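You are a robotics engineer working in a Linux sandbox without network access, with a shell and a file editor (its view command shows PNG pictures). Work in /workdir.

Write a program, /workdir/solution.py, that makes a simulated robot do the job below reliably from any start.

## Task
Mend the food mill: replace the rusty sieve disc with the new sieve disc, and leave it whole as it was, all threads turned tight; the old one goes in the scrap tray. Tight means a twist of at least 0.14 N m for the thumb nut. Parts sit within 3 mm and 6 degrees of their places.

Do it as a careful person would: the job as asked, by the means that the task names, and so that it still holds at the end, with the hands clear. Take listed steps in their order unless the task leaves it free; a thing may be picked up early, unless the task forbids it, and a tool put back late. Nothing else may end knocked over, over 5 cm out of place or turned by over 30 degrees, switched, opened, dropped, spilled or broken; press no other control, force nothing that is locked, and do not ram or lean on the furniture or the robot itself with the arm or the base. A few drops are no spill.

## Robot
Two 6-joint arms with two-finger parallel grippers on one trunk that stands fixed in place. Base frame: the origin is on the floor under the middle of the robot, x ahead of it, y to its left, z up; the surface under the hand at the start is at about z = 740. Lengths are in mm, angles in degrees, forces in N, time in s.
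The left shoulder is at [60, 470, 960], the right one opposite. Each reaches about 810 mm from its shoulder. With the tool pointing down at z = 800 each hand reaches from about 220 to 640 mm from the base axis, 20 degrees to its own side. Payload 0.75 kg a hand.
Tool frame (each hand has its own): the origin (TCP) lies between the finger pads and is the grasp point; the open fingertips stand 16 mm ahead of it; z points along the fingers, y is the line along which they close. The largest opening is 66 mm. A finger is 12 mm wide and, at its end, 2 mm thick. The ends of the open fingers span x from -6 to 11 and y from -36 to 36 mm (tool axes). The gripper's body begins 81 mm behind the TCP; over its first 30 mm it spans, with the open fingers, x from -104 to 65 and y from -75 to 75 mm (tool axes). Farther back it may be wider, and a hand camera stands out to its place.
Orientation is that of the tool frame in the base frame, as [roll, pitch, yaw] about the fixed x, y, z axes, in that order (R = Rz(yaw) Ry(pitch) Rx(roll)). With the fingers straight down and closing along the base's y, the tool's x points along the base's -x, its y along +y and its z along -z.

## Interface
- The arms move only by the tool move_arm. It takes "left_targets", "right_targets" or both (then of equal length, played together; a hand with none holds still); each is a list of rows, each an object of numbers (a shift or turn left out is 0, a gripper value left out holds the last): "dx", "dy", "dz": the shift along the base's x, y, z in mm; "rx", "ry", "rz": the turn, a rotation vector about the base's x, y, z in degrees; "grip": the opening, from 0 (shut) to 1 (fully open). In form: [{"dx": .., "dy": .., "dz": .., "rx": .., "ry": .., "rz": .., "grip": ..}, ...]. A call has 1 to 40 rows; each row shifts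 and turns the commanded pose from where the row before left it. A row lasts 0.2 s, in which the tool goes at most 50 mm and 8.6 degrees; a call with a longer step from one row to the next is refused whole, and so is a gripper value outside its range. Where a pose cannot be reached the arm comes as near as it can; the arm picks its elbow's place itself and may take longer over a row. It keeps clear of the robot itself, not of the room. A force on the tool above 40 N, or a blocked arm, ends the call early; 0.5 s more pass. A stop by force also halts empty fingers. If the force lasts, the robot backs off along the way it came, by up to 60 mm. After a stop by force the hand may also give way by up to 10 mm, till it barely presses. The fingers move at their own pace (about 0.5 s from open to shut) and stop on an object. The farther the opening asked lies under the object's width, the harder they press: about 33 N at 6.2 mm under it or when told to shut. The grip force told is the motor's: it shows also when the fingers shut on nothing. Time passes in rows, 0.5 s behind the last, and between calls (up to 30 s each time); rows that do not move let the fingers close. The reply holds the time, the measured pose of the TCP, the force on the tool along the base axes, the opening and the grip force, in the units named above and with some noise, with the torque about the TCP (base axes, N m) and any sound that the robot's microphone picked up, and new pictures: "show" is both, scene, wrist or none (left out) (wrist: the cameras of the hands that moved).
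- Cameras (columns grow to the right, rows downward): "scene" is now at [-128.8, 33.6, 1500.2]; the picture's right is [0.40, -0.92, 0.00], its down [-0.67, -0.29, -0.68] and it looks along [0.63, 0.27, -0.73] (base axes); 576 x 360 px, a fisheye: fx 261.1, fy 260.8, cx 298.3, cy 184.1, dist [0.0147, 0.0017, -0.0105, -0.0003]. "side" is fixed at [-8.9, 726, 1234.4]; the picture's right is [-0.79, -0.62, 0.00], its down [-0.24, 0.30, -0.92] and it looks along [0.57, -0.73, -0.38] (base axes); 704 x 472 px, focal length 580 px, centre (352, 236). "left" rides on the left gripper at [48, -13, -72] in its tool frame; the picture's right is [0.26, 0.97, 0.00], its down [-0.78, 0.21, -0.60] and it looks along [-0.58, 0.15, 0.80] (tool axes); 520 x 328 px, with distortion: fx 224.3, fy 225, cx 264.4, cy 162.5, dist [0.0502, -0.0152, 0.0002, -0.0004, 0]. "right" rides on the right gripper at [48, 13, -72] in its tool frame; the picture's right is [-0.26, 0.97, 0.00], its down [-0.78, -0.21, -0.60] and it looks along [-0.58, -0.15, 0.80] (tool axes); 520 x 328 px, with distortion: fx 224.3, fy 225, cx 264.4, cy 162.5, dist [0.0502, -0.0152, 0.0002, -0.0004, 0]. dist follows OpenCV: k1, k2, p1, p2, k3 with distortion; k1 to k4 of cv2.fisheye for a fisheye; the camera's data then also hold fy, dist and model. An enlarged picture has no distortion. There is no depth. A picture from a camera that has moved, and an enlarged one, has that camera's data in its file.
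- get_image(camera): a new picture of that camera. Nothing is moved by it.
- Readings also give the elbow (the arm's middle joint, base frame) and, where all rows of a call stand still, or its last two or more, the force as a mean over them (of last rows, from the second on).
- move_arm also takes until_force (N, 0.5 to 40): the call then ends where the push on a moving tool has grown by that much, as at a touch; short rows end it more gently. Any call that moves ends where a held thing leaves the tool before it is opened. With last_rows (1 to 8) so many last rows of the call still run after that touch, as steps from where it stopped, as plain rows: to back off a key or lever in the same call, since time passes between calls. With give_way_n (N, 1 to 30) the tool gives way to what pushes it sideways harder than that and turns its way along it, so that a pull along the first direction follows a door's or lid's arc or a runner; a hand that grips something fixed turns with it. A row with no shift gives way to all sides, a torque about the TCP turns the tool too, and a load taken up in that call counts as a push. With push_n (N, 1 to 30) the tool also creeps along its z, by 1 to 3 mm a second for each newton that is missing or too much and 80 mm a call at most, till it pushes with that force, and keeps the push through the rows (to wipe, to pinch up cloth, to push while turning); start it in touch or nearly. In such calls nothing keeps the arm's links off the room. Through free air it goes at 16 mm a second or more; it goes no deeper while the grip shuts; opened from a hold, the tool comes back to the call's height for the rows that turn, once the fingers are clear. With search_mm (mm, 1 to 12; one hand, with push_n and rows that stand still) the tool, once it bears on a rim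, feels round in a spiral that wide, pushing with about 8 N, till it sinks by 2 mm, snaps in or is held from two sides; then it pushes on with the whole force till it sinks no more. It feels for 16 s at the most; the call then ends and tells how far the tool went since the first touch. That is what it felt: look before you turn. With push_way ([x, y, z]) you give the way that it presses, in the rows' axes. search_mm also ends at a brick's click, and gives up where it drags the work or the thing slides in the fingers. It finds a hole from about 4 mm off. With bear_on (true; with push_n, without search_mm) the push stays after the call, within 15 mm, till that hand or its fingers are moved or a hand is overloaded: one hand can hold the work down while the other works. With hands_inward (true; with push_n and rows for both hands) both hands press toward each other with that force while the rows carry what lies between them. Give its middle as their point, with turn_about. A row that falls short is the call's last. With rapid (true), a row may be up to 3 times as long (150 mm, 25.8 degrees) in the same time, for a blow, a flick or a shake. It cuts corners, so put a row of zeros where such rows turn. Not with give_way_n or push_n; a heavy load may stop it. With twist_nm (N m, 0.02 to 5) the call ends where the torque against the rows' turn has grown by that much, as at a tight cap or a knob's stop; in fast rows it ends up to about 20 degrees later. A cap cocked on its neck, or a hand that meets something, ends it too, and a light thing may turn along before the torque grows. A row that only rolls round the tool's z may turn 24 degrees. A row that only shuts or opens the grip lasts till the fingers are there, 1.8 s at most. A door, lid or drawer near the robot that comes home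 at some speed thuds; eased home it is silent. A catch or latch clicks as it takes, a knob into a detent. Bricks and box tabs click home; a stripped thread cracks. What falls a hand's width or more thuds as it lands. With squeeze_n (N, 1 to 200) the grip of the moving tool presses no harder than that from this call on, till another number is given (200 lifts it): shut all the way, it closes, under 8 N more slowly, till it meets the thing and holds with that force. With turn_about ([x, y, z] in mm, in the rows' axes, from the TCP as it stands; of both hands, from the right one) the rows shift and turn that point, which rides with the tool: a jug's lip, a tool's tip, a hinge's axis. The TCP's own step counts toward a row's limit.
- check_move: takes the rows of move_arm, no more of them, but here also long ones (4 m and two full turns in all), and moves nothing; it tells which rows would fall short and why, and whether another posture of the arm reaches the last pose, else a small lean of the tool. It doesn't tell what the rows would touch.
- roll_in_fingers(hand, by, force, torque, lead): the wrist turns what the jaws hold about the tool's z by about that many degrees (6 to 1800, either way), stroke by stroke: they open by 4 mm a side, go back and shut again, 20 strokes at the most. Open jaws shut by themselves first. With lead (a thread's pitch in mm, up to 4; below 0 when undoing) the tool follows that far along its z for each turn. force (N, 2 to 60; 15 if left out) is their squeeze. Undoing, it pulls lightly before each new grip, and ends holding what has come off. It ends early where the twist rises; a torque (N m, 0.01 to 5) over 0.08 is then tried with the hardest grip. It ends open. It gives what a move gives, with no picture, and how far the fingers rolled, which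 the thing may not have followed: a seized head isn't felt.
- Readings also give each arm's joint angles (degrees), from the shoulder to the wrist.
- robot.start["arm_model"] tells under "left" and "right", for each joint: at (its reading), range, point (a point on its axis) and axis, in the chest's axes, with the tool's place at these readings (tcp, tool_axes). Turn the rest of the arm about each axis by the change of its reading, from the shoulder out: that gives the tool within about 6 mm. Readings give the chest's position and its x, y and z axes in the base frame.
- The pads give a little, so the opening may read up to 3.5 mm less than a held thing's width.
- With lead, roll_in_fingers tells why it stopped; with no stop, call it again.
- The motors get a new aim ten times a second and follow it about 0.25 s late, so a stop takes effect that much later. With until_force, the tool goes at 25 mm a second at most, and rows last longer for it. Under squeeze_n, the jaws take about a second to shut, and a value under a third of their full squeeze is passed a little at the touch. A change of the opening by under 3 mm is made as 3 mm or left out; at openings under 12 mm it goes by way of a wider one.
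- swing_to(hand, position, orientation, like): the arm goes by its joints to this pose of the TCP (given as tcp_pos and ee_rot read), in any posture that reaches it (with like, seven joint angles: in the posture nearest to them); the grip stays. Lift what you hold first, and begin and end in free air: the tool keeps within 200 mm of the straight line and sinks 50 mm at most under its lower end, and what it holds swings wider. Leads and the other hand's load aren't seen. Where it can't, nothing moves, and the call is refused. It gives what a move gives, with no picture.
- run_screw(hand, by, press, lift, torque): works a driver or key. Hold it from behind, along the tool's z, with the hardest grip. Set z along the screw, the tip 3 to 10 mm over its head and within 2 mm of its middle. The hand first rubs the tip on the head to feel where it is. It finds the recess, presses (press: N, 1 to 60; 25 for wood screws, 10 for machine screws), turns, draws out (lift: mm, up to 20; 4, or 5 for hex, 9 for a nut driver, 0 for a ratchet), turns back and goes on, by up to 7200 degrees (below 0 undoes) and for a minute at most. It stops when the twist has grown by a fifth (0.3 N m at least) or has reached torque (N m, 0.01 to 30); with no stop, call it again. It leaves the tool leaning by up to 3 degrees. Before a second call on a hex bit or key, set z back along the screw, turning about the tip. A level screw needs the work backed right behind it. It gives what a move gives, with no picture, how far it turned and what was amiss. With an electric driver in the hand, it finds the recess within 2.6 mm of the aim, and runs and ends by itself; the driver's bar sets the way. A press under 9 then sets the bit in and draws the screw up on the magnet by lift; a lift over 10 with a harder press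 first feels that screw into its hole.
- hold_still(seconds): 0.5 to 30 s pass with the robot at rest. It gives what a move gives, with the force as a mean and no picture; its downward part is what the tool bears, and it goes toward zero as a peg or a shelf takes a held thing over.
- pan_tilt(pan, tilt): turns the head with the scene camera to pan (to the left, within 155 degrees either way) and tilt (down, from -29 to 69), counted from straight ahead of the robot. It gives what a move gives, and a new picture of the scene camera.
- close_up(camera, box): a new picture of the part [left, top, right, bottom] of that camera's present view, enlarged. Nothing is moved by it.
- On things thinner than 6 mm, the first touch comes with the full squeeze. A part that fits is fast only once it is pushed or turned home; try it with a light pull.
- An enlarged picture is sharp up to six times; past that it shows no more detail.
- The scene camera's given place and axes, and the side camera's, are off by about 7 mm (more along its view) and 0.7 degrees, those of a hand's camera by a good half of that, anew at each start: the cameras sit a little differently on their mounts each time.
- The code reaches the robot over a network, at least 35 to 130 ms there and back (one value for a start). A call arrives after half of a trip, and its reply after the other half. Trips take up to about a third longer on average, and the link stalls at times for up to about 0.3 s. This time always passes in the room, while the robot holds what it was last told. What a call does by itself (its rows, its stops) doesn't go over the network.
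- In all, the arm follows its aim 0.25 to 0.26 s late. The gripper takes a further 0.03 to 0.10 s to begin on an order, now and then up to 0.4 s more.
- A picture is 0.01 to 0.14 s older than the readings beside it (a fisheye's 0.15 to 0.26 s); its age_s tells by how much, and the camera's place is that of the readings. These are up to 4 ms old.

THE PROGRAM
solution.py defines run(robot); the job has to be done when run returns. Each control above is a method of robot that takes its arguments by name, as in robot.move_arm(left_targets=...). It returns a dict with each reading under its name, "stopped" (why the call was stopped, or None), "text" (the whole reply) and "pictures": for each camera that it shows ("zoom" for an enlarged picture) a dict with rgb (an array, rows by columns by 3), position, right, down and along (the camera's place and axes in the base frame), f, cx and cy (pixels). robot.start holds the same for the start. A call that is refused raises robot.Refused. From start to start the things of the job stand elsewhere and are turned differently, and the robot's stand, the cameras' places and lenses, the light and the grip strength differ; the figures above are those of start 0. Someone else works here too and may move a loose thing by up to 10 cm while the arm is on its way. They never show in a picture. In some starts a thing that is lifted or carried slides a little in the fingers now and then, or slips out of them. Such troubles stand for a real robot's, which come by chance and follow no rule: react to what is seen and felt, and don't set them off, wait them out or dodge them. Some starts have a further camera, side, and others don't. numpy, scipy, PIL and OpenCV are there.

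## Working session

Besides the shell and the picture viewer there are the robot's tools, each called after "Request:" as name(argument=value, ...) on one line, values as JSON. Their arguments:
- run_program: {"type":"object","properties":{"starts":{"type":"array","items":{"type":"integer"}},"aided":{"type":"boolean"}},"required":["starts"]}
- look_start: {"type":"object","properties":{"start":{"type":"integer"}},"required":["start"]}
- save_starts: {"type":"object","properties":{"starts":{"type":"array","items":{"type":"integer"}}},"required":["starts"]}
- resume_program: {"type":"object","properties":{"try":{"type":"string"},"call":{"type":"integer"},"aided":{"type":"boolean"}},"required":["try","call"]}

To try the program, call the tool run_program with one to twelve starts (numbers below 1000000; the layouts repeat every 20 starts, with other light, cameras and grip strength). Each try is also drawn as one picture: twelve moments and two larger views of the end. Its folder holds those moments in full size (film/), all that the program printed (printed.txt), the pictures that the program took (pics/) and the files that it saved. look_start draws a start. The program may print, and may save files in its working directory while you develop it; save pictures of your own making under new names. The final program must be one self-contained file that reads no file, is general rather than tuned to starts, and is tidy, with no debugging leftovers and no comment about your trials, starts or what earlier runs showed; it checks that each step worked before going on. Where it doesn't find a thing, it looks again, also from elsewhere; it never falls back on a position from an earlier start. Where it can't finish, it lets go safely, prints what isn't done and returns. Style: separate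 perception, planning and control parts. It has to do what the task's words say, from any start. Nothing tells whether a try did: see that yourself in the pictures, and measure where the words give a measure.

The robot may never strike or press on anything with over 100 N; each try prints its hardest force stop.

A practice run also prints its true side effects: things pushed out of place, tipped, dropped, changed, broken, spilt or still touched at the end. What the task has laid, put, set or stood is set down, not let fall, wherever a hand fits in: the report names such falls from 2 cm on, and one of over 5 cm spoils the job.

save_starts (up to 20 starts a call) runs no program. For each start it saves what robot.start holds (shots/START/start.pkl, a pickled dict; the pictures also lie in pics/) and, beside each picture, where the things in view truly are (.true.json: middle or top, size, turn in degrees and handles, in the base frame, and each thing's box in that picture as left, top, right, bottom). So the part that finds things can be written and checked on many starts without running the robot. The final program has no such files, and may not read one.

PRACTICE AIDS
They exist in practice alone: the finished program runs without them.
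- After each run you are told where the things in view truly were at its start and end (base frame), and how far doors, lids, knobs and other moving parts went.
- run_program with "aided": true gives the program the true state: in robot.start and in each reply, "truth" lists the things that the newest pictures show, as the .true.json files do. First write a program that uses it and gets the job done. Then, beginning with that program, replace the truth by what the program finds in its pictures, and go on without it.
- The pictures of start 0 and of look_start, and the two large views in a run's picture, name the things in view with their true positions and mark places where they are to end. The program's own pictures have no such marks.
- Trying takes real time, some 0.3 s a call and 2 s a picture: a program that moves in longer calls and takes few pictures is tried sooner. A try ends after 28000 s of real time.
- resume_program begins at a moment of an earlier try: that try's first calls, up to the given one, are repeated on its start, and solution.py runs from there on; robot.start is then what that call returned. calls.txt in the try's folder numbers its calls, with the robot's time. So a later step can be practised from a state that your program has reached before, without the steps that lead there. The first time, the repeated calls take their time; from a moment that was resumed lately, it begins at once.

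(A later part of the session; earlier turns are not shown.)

```bash
cd /workdir; cat src/a_geom.py src/b_shape.py
```

```text
import itertools

import cv2
import numpy as np
from scipy.spatial import ConvexHull
from scipy.spatial.transform import Rotation

# =============================================================================
# Geometry. Lengths in mm, angles in degrees, poses are 4 x 4 matrices.
# =============================================================================

BENCH = 740.0                       # height of the bench top
UP = np.array([0.0, 0.0, 1.0])


class Trouble(Exception):
    """A step that could not be done."""


class Lost(Trouble):
    """A thing is not where it was last seen."""

    def __init__(self, thing):
        super().__init__(f"the {thing.name} is not where it was")
        self.thing = thing


class Dropped(Lost):
    """A part has left the fingers."""


class Stuck(Lost):
    """A part does not come off, or does not go on."""


def turn(vector):
    """Rotation matrix of a rotation vector."""
    return cv2.Rodrigues(np.radians(np.asarray(vector, float)))[0]


def turn_of(matrix):
    """Rotation vector of a rotation matrix."""
    return np.degrees(Rotation.from_matrix(matrix).as_rotvec())


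def pose(position=(0, 0, 0), rotation=None):
    result = np.eye(4)
    result[:3, 3] = position
    if rotation is not None:
        result[:3, :3] = rotation
    return result


def upright(x, y, z, yaw=0.0):
    return pose((x, y, z), turn((0, 0, yaw)))


def inverse(t):
    return pose(-t[:3, :3].T @ t[:3, 3], t[:3, :3].T)


def carry(t, points):
    """Points moved by a pose."""
    return np.asarray(points, float) @ t[:3, :3].T + t[:3, 3]


def shifted(t, shift):
    return pose(t[:3, 3] + shift, t[:3, :3])


def raised(t, height):
    return shifted(t, height * UP)


def difference(start, end):
    """Shift and rotation vector, in base axes, from one pose to another."""
    return np.r_[end[:3, 3] - start[:3, 3], turn_of(end[:3, :3] @ start[:3, :3].T)]


def displaced(t, step):
    return pose(t[:3, 3] + step[:3], turn(step[3:]) @ t[:3, :3])


def yaw_of(t):
    return np.degrees(np.arctan2(t[1, 0], t[0, 0]))


def lean_of(t):
    return np.degrees(np.arccos(np.clip(t[2, 2], -1, 1)))


def wrap(angle, period=360.0):
    return (angle + period / 2) % period - period / 2


def heading(azimuth):
    return np.array([np.cos(np.radians(azimuth)), np.sin(np.radians(azimuth)), 0.0])


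def azimuth_of(vector):
    return np.degrees(np.arctan2(vector[1], vector[0]))


def unit(vectors):
    return vectors / np.maximum(np.linalg.norm(vectors, axis=-1, keepdims=True), 1e-9)


def hand_axes(azimuth, tilt, roll=0.0):
    """Tool axes with the fingers leaning from straight down toward an azimuth.

    Without roll the hand's camera hangs on the lower side, looking that way.
    """
    return (turn((0, 0, azimuth)) @ turn((0, -tilt, 0)) @ np.diag([-1.0, 1.0, -1.0])
            @ turn((0, 0, roll)))


def picture_pose(picture):
    axes = np.array([picture["right"], picture["down"], picture["along"]], float).T
    return pose(picture["position"], Rotation.from_matrix(axes).as_matrix())


def cross_matrix(v):
    """For rows of vectors, the matrices that take the cross product with them."""
    return np.cross(v[:, None, :], -np.eye(3))


class Chain:
    """Kinematics of one arm: as the motors read it, and as calibrated."""

    JOINTS = [0, 1, 3, 4, 5, 6]
    # Calibration: joint zeros (6), base shift (3) and tilt (2), camera shift and turn (6).
    SPREAD = np.array([1.5, 1.5, 1.5, 3, 3, 3, 3, 3, 10, 1, 1, 3, 3, 3, 0.3, 0.3, 0.3])

    def __init__(self, start, side):
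        model = start["arm_model"][side]
        chest = pose(start["chest position"],
                     Rotation.from_matrix(np.array(start["chest axes"]).T).as_matrix())
        self.at = np.array(model["at"])[self.JOINTS]
        self.limits = np.array(model["range"])[self.JOINTS] + (5, -5)
        self.points = carry(chest, np.array(model["point"])[self.JOINTS])
        self.axes = unit(np.array(model["axis"])[self.JOINTS] @ chest[:3, :3].T)
        axes = Rotation.from_matrix(np.array(model["tool_axes"]).T).as_matrix()
        self.home = chest @ pose(model["tcp"], axes)
        self.shoulder = self.points[1]
        self.errors = np.zeros(len(self.SPREAD))
        self.read_mount = inverse(self.home) @ picture_pose(start["pictures"][side])
        self.camera_bias = np.zeros(3)      # of the pictures' positions against the readings

    def forward(self, q):
        """Tool pose, joint points and joint axes as the motors read them."""
        t = np.eye(4)
        points, axes = np.empty((6, 3)), np.empty((6, 3))
        for i in range(6):
            points[i] = t[:3, :3] @ self.points[i] + t[:3, 3]
            axes[i] = t[:3, :3] @ self.axes[i]
            r = turn(self.axes[i] * (q[i] - self.at[i]))
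            t = t @ pose(self.points[i] - r @ self.points[i], r)
        return t @ self.home, points, axes

    def read_pose(self, q):
        return self.forward(q)[0]

    def jacobian(self, q):
        """The read tool pose, and its shift and turn for a degree of each joint."""
        tool, points, axes = self.forward(q)
        return tool, np.vstack([np.radians(np.cross(axes, tool[:3, 3] - points)).T, axes.T])

    def fused(self, q, read):
        """Joint readings sharpened by the reading of the tool's pose."""
        tool, jacobian = self.jacobian(q)
        weight = np.array([0.1, 0.1, 0.1, 0.07, 0.07, 0.07]) ** -2
        normal = jacobian.T @ (weight[:, None] * jacobian) + np.eye(6) / 0.05 ** 2
        return q + np.linalg.solve(normal, jacobian.T @ (weight * difference(tool, read)))

    def read_joints(self, target, q):
        """Joint readings near q that go with a read tool pose, or None."""
        q = np.array(q, float)
        for _ in range(25):
            tool, jacobian = self.jacobian(q)
            error = difference(tool, target)
            if np.abs(error).max() < 2e-3:
                return q
            step = np.linalg.solve(jacobian.T @ jacobian + 1e-4 * np.eye(6), jacobian.T @ error)
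            q += step * min(1.0, 25 / np.abs(step).max())
        return None

    def base(self, errors):
        tilt = turn((errors[9], errors[10], 0))
        return pose(self.points[0] - tilt @ self.points[0] + errors[6:9], tilt)

    def true_pose(self, q, errors=None):
        errors = self.errors if errors is None else errors
        return self.base(errors) @ self.read_pose(q + errors[:6])

    def true_joints(self, target, q):
        """Joint readings near q at which the tool truly stands at the target, or None."""
        q = self.read_joints(inverse(self.base(self.errors)) @ target, q + self.errors[:6])
        return None if q is None else q - self.errors[:6]

    def mount(self, errors=None):
        """The camera's true pose in the tool frame."""
        errors = self.errors if errors is None else errors
        return self.read_mount @ pose(errors[11:14], turn(errors[14:17]))

    def true_camera(self, q, read_camera, errors=None):
        """Where the camera truly was for a picture taken at about these joint readings."""
        read_tool = shifted(read_camera, -self.camera_bias) @ inverse(self.read_mount)
        return self.true_pose(q, errors) @ inverse(self.read_pose(q)) @ read_tool @ self.mount(errors)

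    def learn_read_mount(self, views):
        """Averages how the pictures' poses sit against the readings."""
        tools = [self.read_pose(view.q) for view in views]
        terms = np.vstack([np.c_[tool[:3, :3], np.eye(3)] for tool in tools])
        gaps = np.concatenate([view.read_pose[:3, 3] - tool[:3, 3] for view, tool in zip(views, tools)])
        offsets = np.linalg.lstsq(terms, gaps, rcond=None)[0]
        axes = Rotation.from_matrix([tool[:3, :3].T @ view.read_pose[:3, :3]
                                     for view, tool in zip(views, tools)]).mean()
        self.read_mount, self.camera_bias = pose(offsets[:3], axes.as_matrix()), offsets[3:]

    def posture(self, target):
        """Elbow-up joint readings for a true tool pose, or None where it is out of reach."""
        wrist = carry(target, (0, 0, -200)) - self.shoulder
        span = np.linalg.norm(wrist)
        if not 200 < span < 604:
            return None
        bend = 2 * np.degrees(np.arccos(span / 606))
        rise = np.degrees(np.arcsin(wrist[2] / span))
        swing = self.axes[0][2] * azimuth_of(wrist)
        q = np.array([swing, 78.7 - rise - bend / 2, bend + 11.3, 0.0, 45.0, 0.0])
        tool, _, axes = self.forward(q)
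        forearm, fingers = axes[3], target[:3, 2]
        if forearm @ (tool[:3, 3] - self.shoulder) < 0:
            forearm = -forearm
        hinge = unit(np.cross(forearm, fingers))
        q[3] = np.degrees(np.arctan2(np.cross(axes[4], hinge) @ axes[3], axes[4] @ hinge))
        q[4] = np.degrees(np.arccos(np.clip(forearm @ fingers, -1, 1)))
        tool, _, axes = self.forward(q)
        q[5] = turn_of(target[:3, :3] @ tool[:3, :3].T) @ axes[5]
        return self.true_joints(target, q)

    def room(self, q):
        """Degrees left to the nearest joint limit or stretched-out posture."""
        if q is None:
            return -1.0
        return min((q - self.limits[:, 0]).min(), (self.limits[:, 1] - q).min(),
                   q[2] - 22, q[4] - 12, 100 - abs(q[3]))


# =============================================================================
# Shapes: things as sets of convex solids
# =============================================================================

RIM, SHOULDER, TIP = 92.0, 145.5, 162.8     # the bowl's rim; where the spindle's thread begins and ends
TRAY_FLOOR = 4.0
KNOB, KNOB_WIDTH = (57, 0, 28), 21.6        # the crank's knob, in the crank's frame


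class Solid:
    """A convex body, with points along its edges. A hollow one is open at the top."""

    def __init__(self, corners, step=3.0, hollow=False):
        hull = ConvexHull(corners)
        self.corners = hull.points[hull.vertices]
        self.planes = np.unique(hull.equations.round(4), axis=0)
        self.hollow = hollow
        normals, self.samples = hull.equations[:, :3], []
        for face, (triangle, neighbours) in enumerate(zip(hull.simplices, hull.neighbors)):
            for k, other in enumerate(neighbours):
                if other > face and normals[face] @ normals[other] < 0.9999:
                    a, b = hull.points[np.delete(triangle, k)]
                    count = int(np.linalg.norm(b - a) / step) + 1
                    self.samples += [[a + (b - a) * (i + 0.5) / count, (b - a) / count,
                                      normals[face], normals[other]] for i in range(count)]

    def depth(self, points):
        """How far the points lie inside; negative outside."""
        return -(points @ self.planes[:, :3].T + self.planes[:, 3]).max(-1)

    def hides(self, eye, points, margin):
        """Whether the solid, grown by the margin, lies between the eye and each point."""
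        near = points @ self.planes[:, :3].T + self.planes[:, 3] - margin
        far = self.planes[:, :3] @ eye + self.planes[:, 3] - margin
        crossing = near / np.where(near == far, 1e-9, near - far)
        enters = np.where(near > 0, np.where(far > 0, 2.0, crossing), 0.0).max(1)
        leaves = np.where((far > 0) & (near <= 0), crossing, 1.0)
        hidden = enters < leaves.min(1)
        if self.hollow:
            hidden &= (enters > 0) | (self.planes[leaves.argmin(1), 2] < 0.99)
        return hidden


def lathe(*profile, at=(0, 0), sides=24, **options):
    """A solid of revolution from (radius, height) pairs."""
    circle = np.array([heading(a) for a in np.arange(sides) * 360 / sides])
    return Solid(np.vstack([circle * r + (*at, z) for r, z in profile]), **options)


def box(xs, ys, zs):
    return np.array([(x, y, z) for x in xs for y in ys for z in zs], float)


def lattice(low, high, spacing):
    """Points evenly spread through a box."""
    axes = [np.arange(a + (b - a) % spacing / 2, b + 1e-6, spacing) for a, b in zip(low, high)]
    return np.stack(np.meshgrid(*axes, indexing="ij"), -1).reshape(-1, 3)


def hoop(radius, height):
    return np.array([radius * heading(a) + height * UP for a in np.linspace(0, 360, int(1.6 * radius))])


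def ring(radius, height, **options):
    """A circle on a flat top, or on the foot, such as the edge of a bore."""
    return lathe((radius, height + (0.02 if height else -0.02)), (0, height), **options)


class Shape:
    """A rigid thing in its own frame.

    Its marks hide nothing, its blanks show no edges, and its lining is further points to keep clear of.
    """

    def __init__(self, *solids, marks=(), blanks=(), lining=()):
        self.solids = (*solids, *blanks)
        samples = np.array([sample for solid in (*solids, *marks) for sample in solid.samples])
        self.points, self.spans, self.normals = samples[:, 0], samples[:, 1], samples[:, 2:]
        self.sharp = (self.normals[:, 0] * self.normals[:, 1]).sum(1) < 0.6
        self.corners = np.vstack([solid.corners for solid in self.solids])
        self.skin = np.vstack([[sample[0] for solid in self.solids for sample in solid.samples], *lining])

    def layer(self, least, most, spacing=3.0):
        """Points on a lattice that lie between two depths inside; negative depths lie outside."""
        points = lattice(self.corners.min(0) + min(least, 0), self.corners.max(0) - min(least, 0), spacing)
        depths = np.max([solid.depth(points) for solid in self.solids], axis=0)
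        return points[(depths > least) & (depths < most)]

    def hides(self, eye, points, margin=-0.1):
        hidden = np.zeros(len(points), bool)
        for solid in self.solids:
            hidden[~hidden] = solid.hides(eye, points[~hidden], margin)
        return hidden

    def edges(self, eye):
        """The edge points that an eye sees: place, outward way across, way along, and length."""
        rays = unit(self.points - eye)
        facing = np.einsum("nij,nj->ni", self.normals, rays) < 0
        seen = (facing[:, 0] != facing[:, 1]) | (facing.all(1) & self.sharp)
        seen[seen] = ~self.hides(eye, self.points[seen])
        across = np.cross(self.spans[seen], rays[seen])
        across *= np.where((across * self.normals[seen].sum(1)).sum(1) < 0, -1, 1)[:, None]
        return self.points[seen], unit(across), unit(self.spans[seen]), np.linalg.norm(across, axis=1)


class Space:
    """The room that some bodies leave, over the bench."""

    def __init__(self, bodies):
        self.points = np.vstack([np.empty((0, 3))] + [carry(at, shape.skin) for shape, at in bodies])

    def room(self, bodies, most=20.0, floor=BENCH):
        """The least gap round some further bodies, as far as it matters."""
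        least = most
        for shape, at in bodies:
            least = min(least, carry(at, shape.corners)[:, 2].min() - floor)
            local = carry(inverse(at), self.points)
            local = local[((local > shape.corners.min(0) - most) & (local < shape.corners.max(0) + most)).all(1)]
            if len(local):
                least = min(least, -max(solid.depth(local).max() for solid in shape.solids))
        return least


def finger(side):
    """One finger, with its tip's inner face in the plane y = 0."""
    return Shape(Solid(np.vstack([box((-2, 9), (0, 2), (16,)), box((-27, 28), (3, 27), (-42,)),
                                  box((-20, 20), (5, 27), (-74,))]) * (1, side, 1)))


OPEN = 66.0                         # the gripper's largest opening
PAD = np.array([1.0, 0.0, 10.0])    # where the pads take a hub, in the tool frame
FINGERS = {side: finger(side) for side in (-1, 1)}
PALM = Shape(Solid(box((-21, 21), (-75, 75), (-96, -74))),
             Solid(box((-39, 28), (-26, 26), (-132, -85))),
             Solid(np.vstack([box((-118, -40), (-25, 25), (-118, -136)), box((-107,), (-25, 25), (-95,))])),
             Solid(np.vstack([box((21, 65), (-24, 24), (-80, -90)), box((55,), (-24, 24), (-69,))])),
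             lathe((42, -132), (42, -225), sides=8))


# The robot's deck, and the columns of its arms.
BODY = Shape(Solid(box((0, 165), (-620, 620), (BENCH, 840)), 10),
             lining=[lattice((0, -620, 840), (165, 620, 840), 25),
                     *[hoop(80, height)[::4] + (60, y, 0) for y in (-470, 470) for height in range(860, 1000, 20)]])


def hand_at(tool, opening):
    """The shapes and poses of a hand: both fingers, then the palm."""
    return [(shape, tool @ pose((0, side * opening / 2, 0))) for side, shape in FINGERS.items()] + [(PALM, tool)]


def inner_radius(height):
    """The radius of the bowl's inside."""
    return 83.85 - 0.536 * (RIM - height)


HANDLE = Solid(np.vstack([box((-193, -111), (-11.2, 11.2), (68, 79)), box((-190, -114), (-8.2, 8.2), (65, 82))]), 5)


def bowl_shape():
    peg = np.vstack([box((89.5, 99), (13.6, 19.5), (92, 100.2)), box((92.5, 96), (15.6, 17.5), (103.3,))])
    return Shape(lathe((4, 30), (4, SHOULDER), sides=16),
                 lathe((2.8, SHOULDER), (2.8, TIP - 0.9), (2.05, TIP), sides=16),
                 HANDLE, *[Solid(peg * (x, y, 1), 5) for x in (1, -1) for y in (1, -1)],
                 *[lathe((7.6, 0), (7.6, 7.3), at=88 * heading(a)[:2], sides=12) for a in (90, 210, 330)],
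                 marks=[ring(radius, RIM, sides=72, step=9) for radius in (83.85, 88.55)],
                 blanks=[lathe((53, 26), (88.4, RIM), sides=36, step=8, hollow=True),
                         *[Solid(box((88 * x, 102 * x), (-20, 20), (88, RIM))) for x in (1, -1)],
                         *[Solid(box((55, 91), (-3, 3), (4, 30)) @ turn((0, 0, -a)), 8) for a in (90, 210, 330)]],
                 lining=[hoop(inner_radius(height), height) for height in np.arange(RIM, 33, -4)])


def tray_shape():
    def square(half, corner, *heights):
        return np.vstack([box((-half, half), (corner - half, half - corner), heights),
                          box((corner - half, half - corner), (-half, half), heights)])
    return Shape(Solid(np.vstack([square(73, 8, 0), square(75, 8, 25)]), 6, hollow=True),
                 marks=[Solid(square(71, 6, 25, 25.02), 6)])


def leaflet_shape():
    def stand(xs):
        return np.vstack([box(xs, (-96, 96), (0,)), box(xs, (58,), (265,))])
    return Shape(Solid(stand((-210, 210)), 10), blanks=[Solid(stand((x, x + 20)), 10) for x in range(-190, 190, 40)])


def disc_shape():
    return Shape(lathe((53.1, 0), (53.1, 3.1), sides=48, step=8), lathe((10.1, 3.1), (10.1, 26.3)),
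                 marks=[ring(5, 26.3)], lining=[hoop(radius, 3.1) for radius in range(14, 54, 4)])


def paddle_shape():
    blade = np.vstack([box((12.6, 51), (-2, 2), (0.5, 10.1)), box((12.6, 26.5), (-2, 2), (29.2,))])
    return Shape(lathe((9.1, 22.7), (9.1, 87.7)), *[Solid(blade @ turn((0, 0, a))) for a in (0, 120, 240)],
                 marks=[ring(5.1, 87.7)])


def bridge_shape():
    return Shape(lathe((15.95, 0), (15.95, 21.9)),
                 *[Solid(box((14.5 * x, 100.6 * x), (-12.75, 12.75), (0.5, 6)), 5) for x in (1, -1)],
                 marks=[ring(10, 21.9)])


def crank_shape():
    return Shape(lathe((11.8, 0), (11.8, 20.5)), Solid(box((10, 65.5), (-6.6, 6.6), (0.6, 5.1))),
                 lathe((6.5, 5.1), (10.8, 17.2), (10.8, 34), (9.6, 36.8), (7.5, 38), at=KNOB[:2]),
                 marks=[ring(4.8, 20.5), ring(4.8, 0)])


def nut_shape():
    return Shape(lathe((14.95, 5.6), (14.95, 15.7)), lathe((7.6, 0), (8.8, 1.2), (8.8, 5.6)),
                 marks=[ring(3.7, 15.7), ring(3.7, 0)])


class Thing:
    """Something of the job: what it is like, and where it was last seen.

    Its frame lies on its axis at its foot. It looks the same after a turn by its period (0: any
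    turn). A part of the mill has a seat (the height of its foot in the mill), and a hub of some
    width that the pads take at the height of its grip; a fallen one may also be taken at its other
    holds. Its bore begins at some height, and has to get past the steps of the spindle.
    """

    def __init__(self, name, shape, colour, period, seat=0, grip=0, width=0, holds=(), bore=0, rest=0,
                 passes=(TIP, SHOULDER)):
        self.name, self.shape, self.colour, self.period = name, shape, colour, period
        self.seat, self.grip, self.width, self.bore, self.rest = seat, grip, width, bore, rest
        self.gates = [height - seat - bore for height in passes]
        self.height = shape.corners[:, 2].max()
        self.radius = np.linalg.norm(shape.corners[:, :2], axis=1).max()
        self.holds = [(0, 0, grip), *holds]
        self.middle = shape.corners.mean(0)
        self.core = shape.layer(0.5, np.inf, 2.0) if seat else None
        self.pose = None
        self.missing = False                # it has to be looked for
        self.in_mill = False                # it is on the spindle
        self.astray = False                 # it lies loose in or on the bowl
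        self.yaw_in_mill = 0.0
        self.mishaps = 0

    @property
    def placed(self):
        return self.shape, self.pose

    @property
    def outline(self):
        return carry(self.pose, self.shape.corners)
```

```bash
cd /workdir; cat src/c_view.py src/e_plan.py
```

```text
# =============================================================================
# Perception: pictures and the calibration of the arms on the bench's grain
# =============================================================================

class View:
    """A picture with its lens and its pose (x right, y down, z along)."""

    def __init__(self, picture):
        self.rgb = np.asarray(picture["rgb"])
        self.height, self.width = self.rgb.shape[:2]
        self.focal = np.array([picture["f"], picture.get("fy", picture["f"])], float)
        self.centre = np.array([picture["cx"], picture["cy"]], float) - 0.5
        self.model = picture.get("model")
        self.dist = np.asarray(picture.get("dist", np.zeros(5)), float)
        self.pose = self.read_pose = picture_pose(picture)
        self.side = self.q = self.tensor = None
        self.hands = []             # the bodies of the robot that may hide something

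    @property
    def eye(self):
        return self.pose[:3, 3]

    def project(self, points):
        """Pixels of points; those far off the line of sight land outside the picture."""
        local = carry(inverse(self.pose), points)
        depth = local[..., 2]
        ahead = depth > 0.4 * np.linalg.norm(local, axis=-1)
        flat = local[..., :2] / np.where(ahead, depth, 1.0)[..., None]
        r2 = (flat ** 2).sum(-1)
        k = self.dist
        if self.model == "fisheye":
            r = np.sqrt(r2) + 1e-9
            a = np.arctan(r)
            gain = a * (1 + k[0] * a ** 2 + k[1] * a ** 4 + k[2] * a ** 6 + k[3] * a ** 8) / r
            flat = flat * gain[..., None]
        elif k.any():
            x, y = flat[..., 0], flat[..., 1]
            gain = 1 + k[0] * r2 + k[1] * r2 ** 2 + k[4] * r2 ** 3
            flat = np.stack([x * gain + 2 * k[2] * x * y + k[3] * (r2 + 2 * x * x),
                             y * gain + 2 * k[3] * x * y + k[2] * (r2 + 2 * y * y)], -1)
        return np.where(ahead[..., None], flat * self.focal + self.centre, -1e4)

    def inside(self, pixels, margin=0):
        return ((pixels >= margin) & (pixels <= np.array([self.width, self.height]) - 1 - margin)).all(-1)

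    def scale(self, points):
        """Pixels per mm at these points."""
        return self.focal[0] / np.maximum((points - self.eye) @ self.pose[:3, 2], 1.0)


def sample(image, pixels, smooth=True):
    """The image's values at an array of pixels with two leading axes."""
    pixels = pixels.astype(np.float32)
    return cv2.remap(image, pixels[..., 0], pixels[..., 1],
                     cv2.INTER_LINEAR if smooth else cv2.INTER_NEAREST)


def colour_mask(view, colour):
    """The pixels that show bare wood, or that could show a thing of this colour."""
    levels = np.log(cv2.GaussianBlur(view.rgb, (0, 0), 0.8).astype(np.float32) + 4)
    redness, yellowness = levels[..., 0] - levels[..., 1], levels[..., 1] - levels[..., 2]
    dark = levels.max(2) < np.log(50)
    wood = (yellowness > 0.25) & (yellowness > 0.9 * redness) & (redness > 0.05) & ~dark
    return {"wood": wood, "any": ~wood, "steel": ~wood & (redness < 0.4) & ~dark, "red": redness > 0.85,
            "rust": ~wood & (redness > 0.2), "black": ~wood & (levels.max(2) < np.log(120))}[colour]


def tint(view, colour):
    """For each pixel, from -1 to 1, how much it looks like a part of this colour against the bowl's inside."""
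    red, green, blue = cv2.GaussianBlur(view.rgb, (0, 0), 1.3).astype(np.float32).transpose(2, 0, 1) + 4
    if colour == "red":
        return np.clip((red - green - np.abs(green - blue) - 45) / 30, -1, 1)
    if colour == "black":
        return np.clip(3 * np.log(55 / np.maximum(red, 2 * red - blue)), -1, 1)
    if colour == "rust":
        return np.minimum(np.clip((np.log(red / green) - 0.25) * 10, -1, 1), 2.0 * colour_mask(view, "any") - 1)
    return np.clip(4 * np.log(blue / 110), -1, 1)


class Grain:
    """The bench's grain in one view, laid flat on a grid."""

    STEP = 1.5
    XS, YS = np.arange(180, 800, STEP), np.arange(-720, 720, STEP)
    GRID = np.stack([*np.meshgrid(XS, YS), np.full((len(YS), len(XS)), BENCH)], -1)
    HALF = 16

    def __init__(self, view):
        self.pose = view.pose
        wood = cv2.morphologyEx(colour_mask(view, "wood").astype(np.uint8), cv2.MORPH_CLOSE, np.ones((3, 3)))
        wood = cv2.erode(wood, np.ones((7, 7), np.uint8), borderValue=0)
        pixels = view.project(self.GRID)
        slant = np.linalg.norm(self.GRID - view.eye, axis=-1) / (view.eye[2] - BENCH)
        pixels[np.sqrt(slant) / view.scale(self.GRID) > 3.0] = -99
        self.mask = sample(wood, pixels, smooth=False).astype(np.float32)
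        grey = sample(np.log(view.rgb.astype(np.float32).mean(2) + 10), pixels) * self.mask
        fine, coarse = (cv2.GaussianBlur(grey, (0, 0), s) / (cv2.GaussianBlur(self.mask, (0, 0), s) + 1e-6)
                        for s in (0.9, 4))
        self.detail = (fine - coarse) * self.mask
        self.whole = cv2.blur(self.mask, (2 * self.HALF + 1,) * 2) > 0.97

    def matches(self, other, reach):
        """Patches seen in both: their rays in either camera and a 2 x 2 weight."""
        half, rim, rows = self.HALF, self.HALF + reach, []
        both = (self.whole & other.whole)[rim:-rim:22, rim:-rim:22]
        for i, j in np.argwhere(both) * 22 + rim:
            score = cv2.matchTemplate(other.detail[i - rim:i + rim + 1, j - rim:j + rim + 1],
                                      self.detail[i - half:i + half + 1, j - half:j + half + 1],
                                      cv2.TM_CCOEFF_NORMED)
            _, peak, _, (x, y) = cv2.minMaxLoc(score)
            if peak < 0.6 or min(x, y) < 1 or max(x, y) > 2 * reach - 1:
                continue
            n = score[y - 1:y + 2, x - 1:x + 2]
            skew = (n[0, 2] + n[2, 0] - n[2, 2] - n[0, 0]) / 4
            bend = np.array([[2 * peak - n[1, 2] - n[1, 0], skew], [skew, 2 * peak - n[2, 1] - n[0, 1]]])
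            sharpness, ways = np.linalg.eigh(bend)
            if sharpness[0] < 0.005:
                continue
            fine = np.linalg.solve(bend, [(n[1, 2] - n[1, 0]) / 2, (n[2, 1] - n[0, 1]) / 2])
            if np.abs(fine).max() < 1.2:
                shift = np.r_[(np.array([x, y]) - reach + fine) * self.STEP, 0]
                rows.append(np.r_[self.GRID[i, j], self.GRID[i, j] + shift,
                                  (ways * np.sqrt(sharpness / 0.2)).T.ravel()])
        if len(rows) < 8:
            return np.empty((0, 10))
        rows = np.array(rows)
        _, agree = cv2.findHomography(rows[:, 0:2].copy(), rows[:, 3:5].copy(), cv2.RANSAC, 2.0)
        if agree is None or agree.sum() < 8:
            return np.empty((0, 10))
        rows = rows[agree[:, 0] > 0]
        return np.c_[carry(inverse(self.pose), rows[:, 0:3]), carry(inverse(other.pose), rows[:, 3:6]),
                     rows[:, 6:]]


def match_views(views, *reaches):
    """Grain matches of each view with those that overlap it most, led by both views' indices.

    The first reach is for views of the same arm, the second for those of different arms.
    """
    grains = [Grain(view) for view in views]
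    cover = np.array([grain.whole[::8, ::8].ravel() for grain in grains], np.float32)
    overlap = cover @ cover.T
    np.fill_diagonal(overlap, 0)
    sides = np.array([view.side for view in views])
    pairs = set()
    for i, view in enumerate(views):
        for group, count in ((sides == view.side, 6), (sides != view.side, 2)):
            best = np.argsort(-overlap[i] * group)[:count]
            pairs |= {(min(i, j), max(i, j)) for j in best if group[j] and overlap[i, j] > 40}
    found = [((i, j), grains[i].matches(grains[j], reaches[int(sides[i] != sides[j])])) for i, j in sorted(pairs)]
    return np.vstack([np.empty((0, 12))] + [np.c_[np.tile(pair, (len(m), 1)), m] for pair, m in found])


def grain_equations(matches, cameras, scale):
    """Normal equations of the grain matches for a shift and turn of each camera, and the gaps."""
    spots, slopes, heights = [], [], 0
    index = matches[:, :2].astype(int)
    for column, rays in ((0, matches[:, 2:5]), (1, matches[:, 5:8])):
        t = cameras[index[:, column]]
        rays = np.einsum("nij,nj->ni", t[:, :3, :3], rays)
        height = t[:, 2, 3] - BENCH
        rays *= (-height / rays[:, 2])[:, None]
        flatten = np.concatenate([np.tile(np.eye(2), (len(rays), 1, 1)),
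                                  -rays[:, :2, None] / rays[:, 2:, None]], 2)
        spots.append(t[:, :2, 3] + rays[:, :2])
        slopes.append(np.concatenate([flatten, -np.radians(flatten @ cross_matrix(rays))], 2))
        heights = heights + height
    weights = matches[:, 8:].reshape(-1, 2, 2) * (600 / heights)[:, None, None]
    gaps = np.einsum("nij,nj->ni", weights, spots[0] - spots[1])
    slopes = weights @ np.concatenate([slopes[0], -slopes[1]], 2)
    trust = 0.3 / (scale ** 2 + (gaps ** 2).sum(1))
    normal, pull = np.zeros((6 * len(cameras),) * 2), np.zeros(6 * len(cameras))
    for pair in np.unique(index, axis=0):
        rows = (index == pair).all(1)
        columns = (6 * pair[:, None] + np.arange(6)).ravel()
        normal[np.ix_(columns, columns)] += np.einsum("n,nij,nik->jk", trust[rows], slopes[rows], slopes[rows])
        pull[columns] += np.einsum("n,nij,ni->j", trust[rows], slopes[rows], gaps[rows])
    return normal, pull, gaps


def calibrate(chains, views):
    """Fits both arms' errors so that all hand pictures agree about the bench's grain.

    Gives the typical disagreement that is left, in mm.
    """
    sides = list(chains)
    for side in sides:
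        chains[side].learn_read_mount([view for view in views if view.side == side])
    spread = np.tile(Chain.SPREAD, (2, 1))
    spread[0, [0, 6, 7]] = 1e-3         # the first arm fixes where the frame lies on the bench
    count = spread.size
    spread = np.r_[spread.ravel(), np.tile([0.15, 0.15, 0.15, 0.04, 0.04, 0.04], len(views))]

    def cameras(x):
        errors = dict(zip(sides, x[:count].reshape(2, -1)))
        return np.array([displaced(chains[v.side].true_camera(v.q, v.read_pose, errors[v.side]), noise)
                         for v, noise in zip(views, x[count:].reshape(-1, 6))])

    x = np.r_[np.concatenate([chains[side].errors for side in sides]), np.zeros(6 * len(views))]
    for *reaches, scale in ((28, 28, 3.0), (12, 50, 2.0), (6, 12, 1.0), (4, 4, 0.4)):
        for view, camera in zip(views, cameras(x)):
            view.pose = camera
        matches = match_views(views, *reaches)
        if len(matches) < 200:
            return np.inf
        here = cameras(x)
        effects = [np.concatenate([difference(*pair) for pair in zip(here, cameras(x + 0.01 * e))]) / 0.01
                   for e in np.eye(len(x))[:count]]
        effects = np.c_[np.array(effects).T, np.eye(6 * len(views))]
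        for _ in range(5):
            normal, pull, gaps = grain_equations(matches, cameras(x), scale)
            x = x - np.linalg.solve(effects.T @ normal @ effects + np.diag(spread ** -2),
                                    effects.T @ pull + x / spread ** 2)
    for side, errors in zip(sides, x[:count].reshape(2, -1)):
        chains[side].errors = errors
    x[count:] = 0
    for view, camera in zip(views, cameras(x)):
        view.pose = camera
    shared = sum(views[i].side != views[j].side for i, j in matches[:, :2].astype(int))
    return np.median(np.abs(grain_equations(matches, cameras(x), scale)[2])) if shared > 20 else np.inf


# =============================================================================
# Planning: grasps, places, viewpoints and routes
# =============================================================================

TILT = 26.0                         # the hand leans by this, so that the spindle passes its palm
SPARE = 14.0                        # how much wider than a hub the fingers open
HOVER = 45.0                        # the hand waits this far over a grasp
LEEWAY = 25.0                       # room round a carried part, which may slide in the fingers
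UPRIGHT = 15.0                      # a part that leans more than this has fallen over
MIDWAY = np.array([300, 0, BENCH])  # both arms reach the bench round here
WORKTOP = (238, -600), (680, 490)   # corners of the part of the bench where things may be put


def ease(chain, *tools):
    """How comfortably an arm reaches all these poses; negative where it doesn't."""
    least = np.inf
    for tool in tools:
        q = chain.posture(tool)
        room = chain.room(q)
        if room < 3:
            return -1.0
        least = min(least, min(room, 25) * (1 - abs(q[3]) / 250 - abs(q[5]) / 600))
    return least


def grasp_at(hold, azimuth, tilt, roll=0):
    """The tool's pose in a part's frame, when the pads lie on either side of a point."""
    return pose(hold, hand_axes(azimuth, tilt, roll)) @ pose(-PAD)


def standing(part):
    """A part's pose without the little lean that it may have."""
    if part.astray or lean_of(part.pose) > UPRIGHT:
        return part.pose
    return upright(*carry(part.pose, (0, 0, part.grip)) - part.grip * UP, yaw_of(part.pose))


def alike_poses(part, at):
    """The poses in which a part looks the same as in this one."""
    return [at @ upright(0, 0, 0, yaw) for yaw in range(0, 360, part.period or 10)]


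def lift_for(part):
    """How far over its seat a part is clear of the spindle."""
    return TIP - part.seat + LEEWAY


def way_out(scene, part):
    """How far a part has to be lifted from where it lies."""
    if part.in_mill:
        return lift_for(part) - scene.off_seat(part)[1]
    if part.astray:
        return max(HOVER, BENCH + RIM + LEEWAY - part.outline[:, 2].min())
    space = Space(scene.placed(part))
    needed = min(space.room([part.placed], 5, 0) - 1, 4)
    return next((height - 5 for height in np.arange(10, HOVER + 1, 5)
                 if space.room([(part.shape, raised(part.pose, height))], 5, 0) < needed), HOVER)


def worth(chain, space, part, at, grasp, lift):
    """How good it is to take or leave a part at a pose with a grasp; negative if it won't do."""
    tool = at @ grasp
    if tool[2, 2] > -0.3:
        return -1.0
    comfort = ease(chain, tool, raised(tool, lift))
    if comfort < 0:
        return -1.0
    room, own = 10.0, Space([(part.shape, at)])
    for height in (0, 10, 22, 45, max(lift, 60)):
        hand = hand_at(raised(tool, height), part.width + SPARE)
        room = min(room, space.room(hand, 10, BENCH - 3), 10 if own.room(hand, 4, 0) > 0.5 else 0)
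        if room < 2:
            return -1.0
    return comfort + room + own.room(hand_at(tool, part.width + SPARE), 4, 0)


def best_seat(chain, space, scene, part, grasp):
    """The worth of seating a part with a grasp, and the pose for it; rather just as it was than only alike."""
    options = [(worth(chain, space, part, at, grasp, lift_for(part)) * (0.1 if index and part.period else 1), at)
               for index, at in enumerate(alike_poses(part, scene.seat(part)))]
    return max(options, key=lambda option: option[0])


def grasps_for(chain, space, part, at, lift):
    """The grasps that take an upright part at a pose, with their worth, best first."""
    grasps = [grasp_at(part.holds[0], azimuth, TILT) for azimuth in range(0, 360, 10)]
    options = [(worth(chain, space, part, at, grasp, lift), grasp) for grasp in grasps]
    return sorted((option for option in options if option[0] > 0), key=lambda option: -option[0])


def grasp_for_seat(chain, space, scene, part, at):
    """The best grasp that takes a part at a pose and also seats it, or None."""
    options = grasps_for(chain, space, part, at, HOVER)
    if part.period:
        options = [(min(value, best_seat(chain, space, scene, part, grasp)[0]), grasp) for value, grasp in options]
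    value, grasp = max(options, key=lambda option: option[0], default=(-1, None))
    return grasp if value > 0 else None


def places_for(chain, scene, space, part, grasp, near, rest=np.eye(4)):
    """Poses on the bench at which a held part can be left, those near a point first."""
    spots = grid(*WORKTOP, 20)
    reach = np.linalg.norm((spots - chain.shoulder)[:, :2], axis=1)
    cost = np.linalg.norm((spots - near)[:, :2], axis=1) + 0.8 * np.abs(reach - 420)
    for thing in scene.things:
        if thing.pose is not None and thing is not part:
            low = carry(thing.pose, thing.shape.skin[::4])
            gaps = np.linalg.norm(spots[:, None, :2] - low[:, :2], axis=2).min(1)
            gaps[np.linalg.norm((spots - thing.pose[:3, 3])[:, :2], axis=1) < 80] = 0
            cost += np.where(gaps < 40, np.inf, 3 * np.maximum(min(part.radius, 55) + 55 - gaps, 0))
    options = [(cost[i] + 0.7 * abs(swerve), i, swerve) for i in np.flatnonzero((reach < 680) & np.isfinite(cost))
               for swerve in (0, 30, -30, 60, -60, 90, -90)]
    facing = azimuth_of((rest @ grasp)[:3, 2])
    for _, i, swerve in sorted(options)[:600]:
        at = upright(*spots[i], azimuth_of(spots[i] - chain.shoulder) + swerve - facing) @ rest
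        outline = carry(at, part.shape.corners)[:, :2]
        if ((outline >= WORKTOP[0]) & (outline <= WORKTOP[1])).all() and (
                space.room([(part.shape, at)], 30, 0) > 18 and worth(chain, space, part, at, grasp, HOVER) > 12):
            yield at


def regrasps(chain, scene, space, part, at, lift, rests):
    """Grasps on a fallen part at a pose, each with a place on the bench where it leaves it in one of these rests."""
    def handy(tool):
        return tool[2, 2] < -0.35 and abs(tool[2, 1]) < 0.55

    if any(space.room([(part.shape, raised(at, height))], 3, 0) < -2 for height in np.arange(15, lift, 10)):
        return
    grasps = [grasp_at(hold, azimuth, tilt, roll) for hold in part.holds for azimuth in range(0, 360, 10)
              for tilt in range(0, 180, 13) for roll in (0, 180)]
    options = [(worth(chain, space, part, at, grasp, lift), grasp) for grasp in grasps if handy(at @ grasp)]
    options = sorted(((value - 20 * abs((at @ grasp)[2, 1]), grasp) for value, grasp in options if value > 0),
                     key=lambda option: -option[0])
    for rest in rests:
        ways = [(grasp, alike_rest) for _, grasp in options for alike_rest in alike_poses(part, rest)
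                if handy(alike_rest @ grasp) and Space([]).room(hand_at(alike_rest @ grasp, OPEN), 1, 0) > 0]
        for grasp, alike_rest in ways[::len(ways) // 20 + 1]:
            places = places_for(chain, scene, space, part, grasp, at[:3, 3], alike_rest)
            yield from ((grasp, place) for place in itertools.islice(places, 1))


def righting(chains, scene, space, part):
    """An arm's chain, a grasp on a fallen part and a place to leave it at; or None.

    The part then lies more nearly upright, or else so that a further step can make it so.
    """
    def steps(at, lift, rests):
        return ((chain, *step) for chain in chains for step in regrasps(chain, scene, space, part, at, lift, rests))

    def better(at):
        return [rest for rest in rests if lean_of(rest) < max(lean_of(at) - UPRIGHT, 1)]

    rests, lift = sorted(rests_of(part), key=lean_of), way_out(scene, part)
    best = next(steps(part.pose, lift, better(part.pose)), None)
    for step in [] if best else itertools.islice(steps(part.pose, lift, rests), 0, 40, 4):
        if next(steps(step[2], HOVER, better(step[2])), None):
            return step
        best = best or (step if part.astray else None)
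    return best


def viewpoints(chain, space, point, distance, elevations):
    """Postures from which an arm's camera sees a point: (comfort, the camera's place, joints)."""
    mount = chain.mount()
    sight = mount[:3, :3] @ unit(np.array([0, -0.25, 1]))
    radial, found = azimuth_of(point - chain.shoulder), []
    for elevation in elevations:
        for azimuth in radial + np.arange(-105, 106, 15):
            for roll in (0, 35, -35):
                axes = hand_axes(azimuth, 67 - elevation, roll)
                tool = pose(point - axes @ (distance * sight + mount[:3, 3]), axes)
                comfort = ease(chain, tool)
                if comfort > 4 and space.room(hand_at(tool, OPEN), 25) > 20:
                    found.append((comfort - abs(roll) / 10, carry(tool, mount[:3, 3]), chain.posture(tool)))
    return found


def sweep(start, goal):
    """Joint readings along the even way between two postures."""
    count = int((np.abs(goal - start) / (3.5, 3.5, 4, 7, 7, 7.5)).max()) + 1
    return [start + (goal - start) * i / count for i in range(1, count + 1)]


def straight(chain, q, shift):
    """Joint readings from a posture along a straight shift, as far as the arm can."""
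    tool, path = chain.true_pose(q), [q]
    count = int(np.ceil(np.linalg.norm(shift) / 20))
    for i in range(1, count + 1):
        q = chain.true_joints(shifted(tool, shift * i / count), q)
        if chain.room(q) < 1:
            break
        path.append(q)
    return path


def route(chain, room, start, goal, margin):
    """Joint readings that lead to a posture and keep some room (a function of the joints); or None.

    Less than the margin will do on the way out of a tight place, and if there is no other way.
    """
    def clear(path, needed):
        return all(room(q) >= needed for q in path)

    def way_up(q, height):
        for aside in [np.zeros(3)] + [far * heading(azimuth) for far in (40, 80) for azimuth in range(0, 360, 45)]:
            path = straight(chain, q, aside)
            path += straight(chain, path[-1], max(height - chain.true_pose(q)[2, 3], 0) * UP)[1:]
            if clear(path, min(12, room(q) - 2)):
                return path

    ways = {}
    for needed in (0.8 * margin, min(10, room(start) - 2, room(goal) - 2)):
        for folded, height in itertools.product((False, True), (0, 830, 880, 930, 980, 1040, 1100)):
            if height not in ways:
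                ways[height] = way_up(start, height), way_up(goal, height)
            up, down = ways[height]
            if up and down:
                stops = [up[-1], *[np.r_[q[0], 5, 70, 0, 85, q[5]] for q in (start, goal) if folded], down[-1]]
                across = [q for a, b in zip(stops, stops[1:]) for q in sweep(a, b)]
                if clear(across, needed):
                    return up[1:] + across + down[::-1][1:]


def stroke_range(chain, nut):
    """How an arm can best turn the nut: the hand's tilt, and its azimuths as a run of tens."""
    for tilt in (0, 8, 16, 24):
        runs, last = [[]], None
        for azimuth in range(-360, 361, 10):
            tool = stroke_pose(nut, azimuth, tilt)
            q = chain.posture(raised(tool, 12))
            fine = chain.room(q) > 3 and chain.room(chain.posture(tool)) > 3
            if not fine or (last is not None and np.abs(q - last).max() > 25):
                runs.append([])
            if fine:
                runs[-1].append(azimuth)
            last = q if fine else None
        run = max(runs, key=len)
        if len(run) >= 9:
            spare = max(len(run) - 31, 0) // 2
            return tilt, run[spare:len(run) - spare]
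    return None, []


def stroke_pose(nut, azimuth, tilt):
    """The tool's pose for turning the nut."""
    return pose(nut[:3, 3] + (9.5 + tilt / 10) * UP, hand_axes(azimuth, tilt)) @ pose((0, 0, -PAD[2]))


def posture_over(chain, tool, height):
    """A posture at some height over a pose; near the end of the arm's reach, the fingers lean outward."""
    outward = azimuth_of(tool[:3, 3] - chain.shoulder)
    for lean in (0, 4, 8, 12):
        q = chain.posture(displaced(tool, np.r_[height * UP, lean * heading(outward - 90)]))
        if chain.room(q) > 3:
            return q


def resting_posture(chain):
    """Where an arm waits, out of the way and out of the head's sight."""
    return chain.posture(pose((300, 430 * np.sign(chain.shoulder[1]), 1050), hand_axes(0, 0)))


def calibration_postures(chain, space):
    """Postures that show the bench from many sides, with each joint at many angles."""
    side = np.sign(chain.shoulder[1])
    for x, y, z, azimuth, tilt, roll in [
            (330, 380, 1000, 40, 0, 0), (400, 430, 930, -20, 20, -70), (300, 330, 920, 100, 22, 110),
            (430, 300, 1040, 40, 25, 130), (380, 200, 1000, 80, 25, 100), (300, 160, 1060, -60, 15, -10),
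            (400, 80, 1010, 60, 15, 0), (330, 30, 1000, 40, 25, -130), (420, 150, 1060, -10, 25, -160),
            (400, 280, 950, -60, 28, -130), (440, 380, 960, 40, 25, 140), (290, 250, 1080, 210, 20, -170)]:
        tools = [pose((x, side * y, z + more), hand_axes(-side * azimuth, tilt, -side * roll)) for more in (0, 40)]
        for tool in tools:
            if chain.room(chain.posture(tool)) > 3 and space.room(hand_at(tool, OPEN), 40) > 35:
                yield chain.posture(tool)
                break
```

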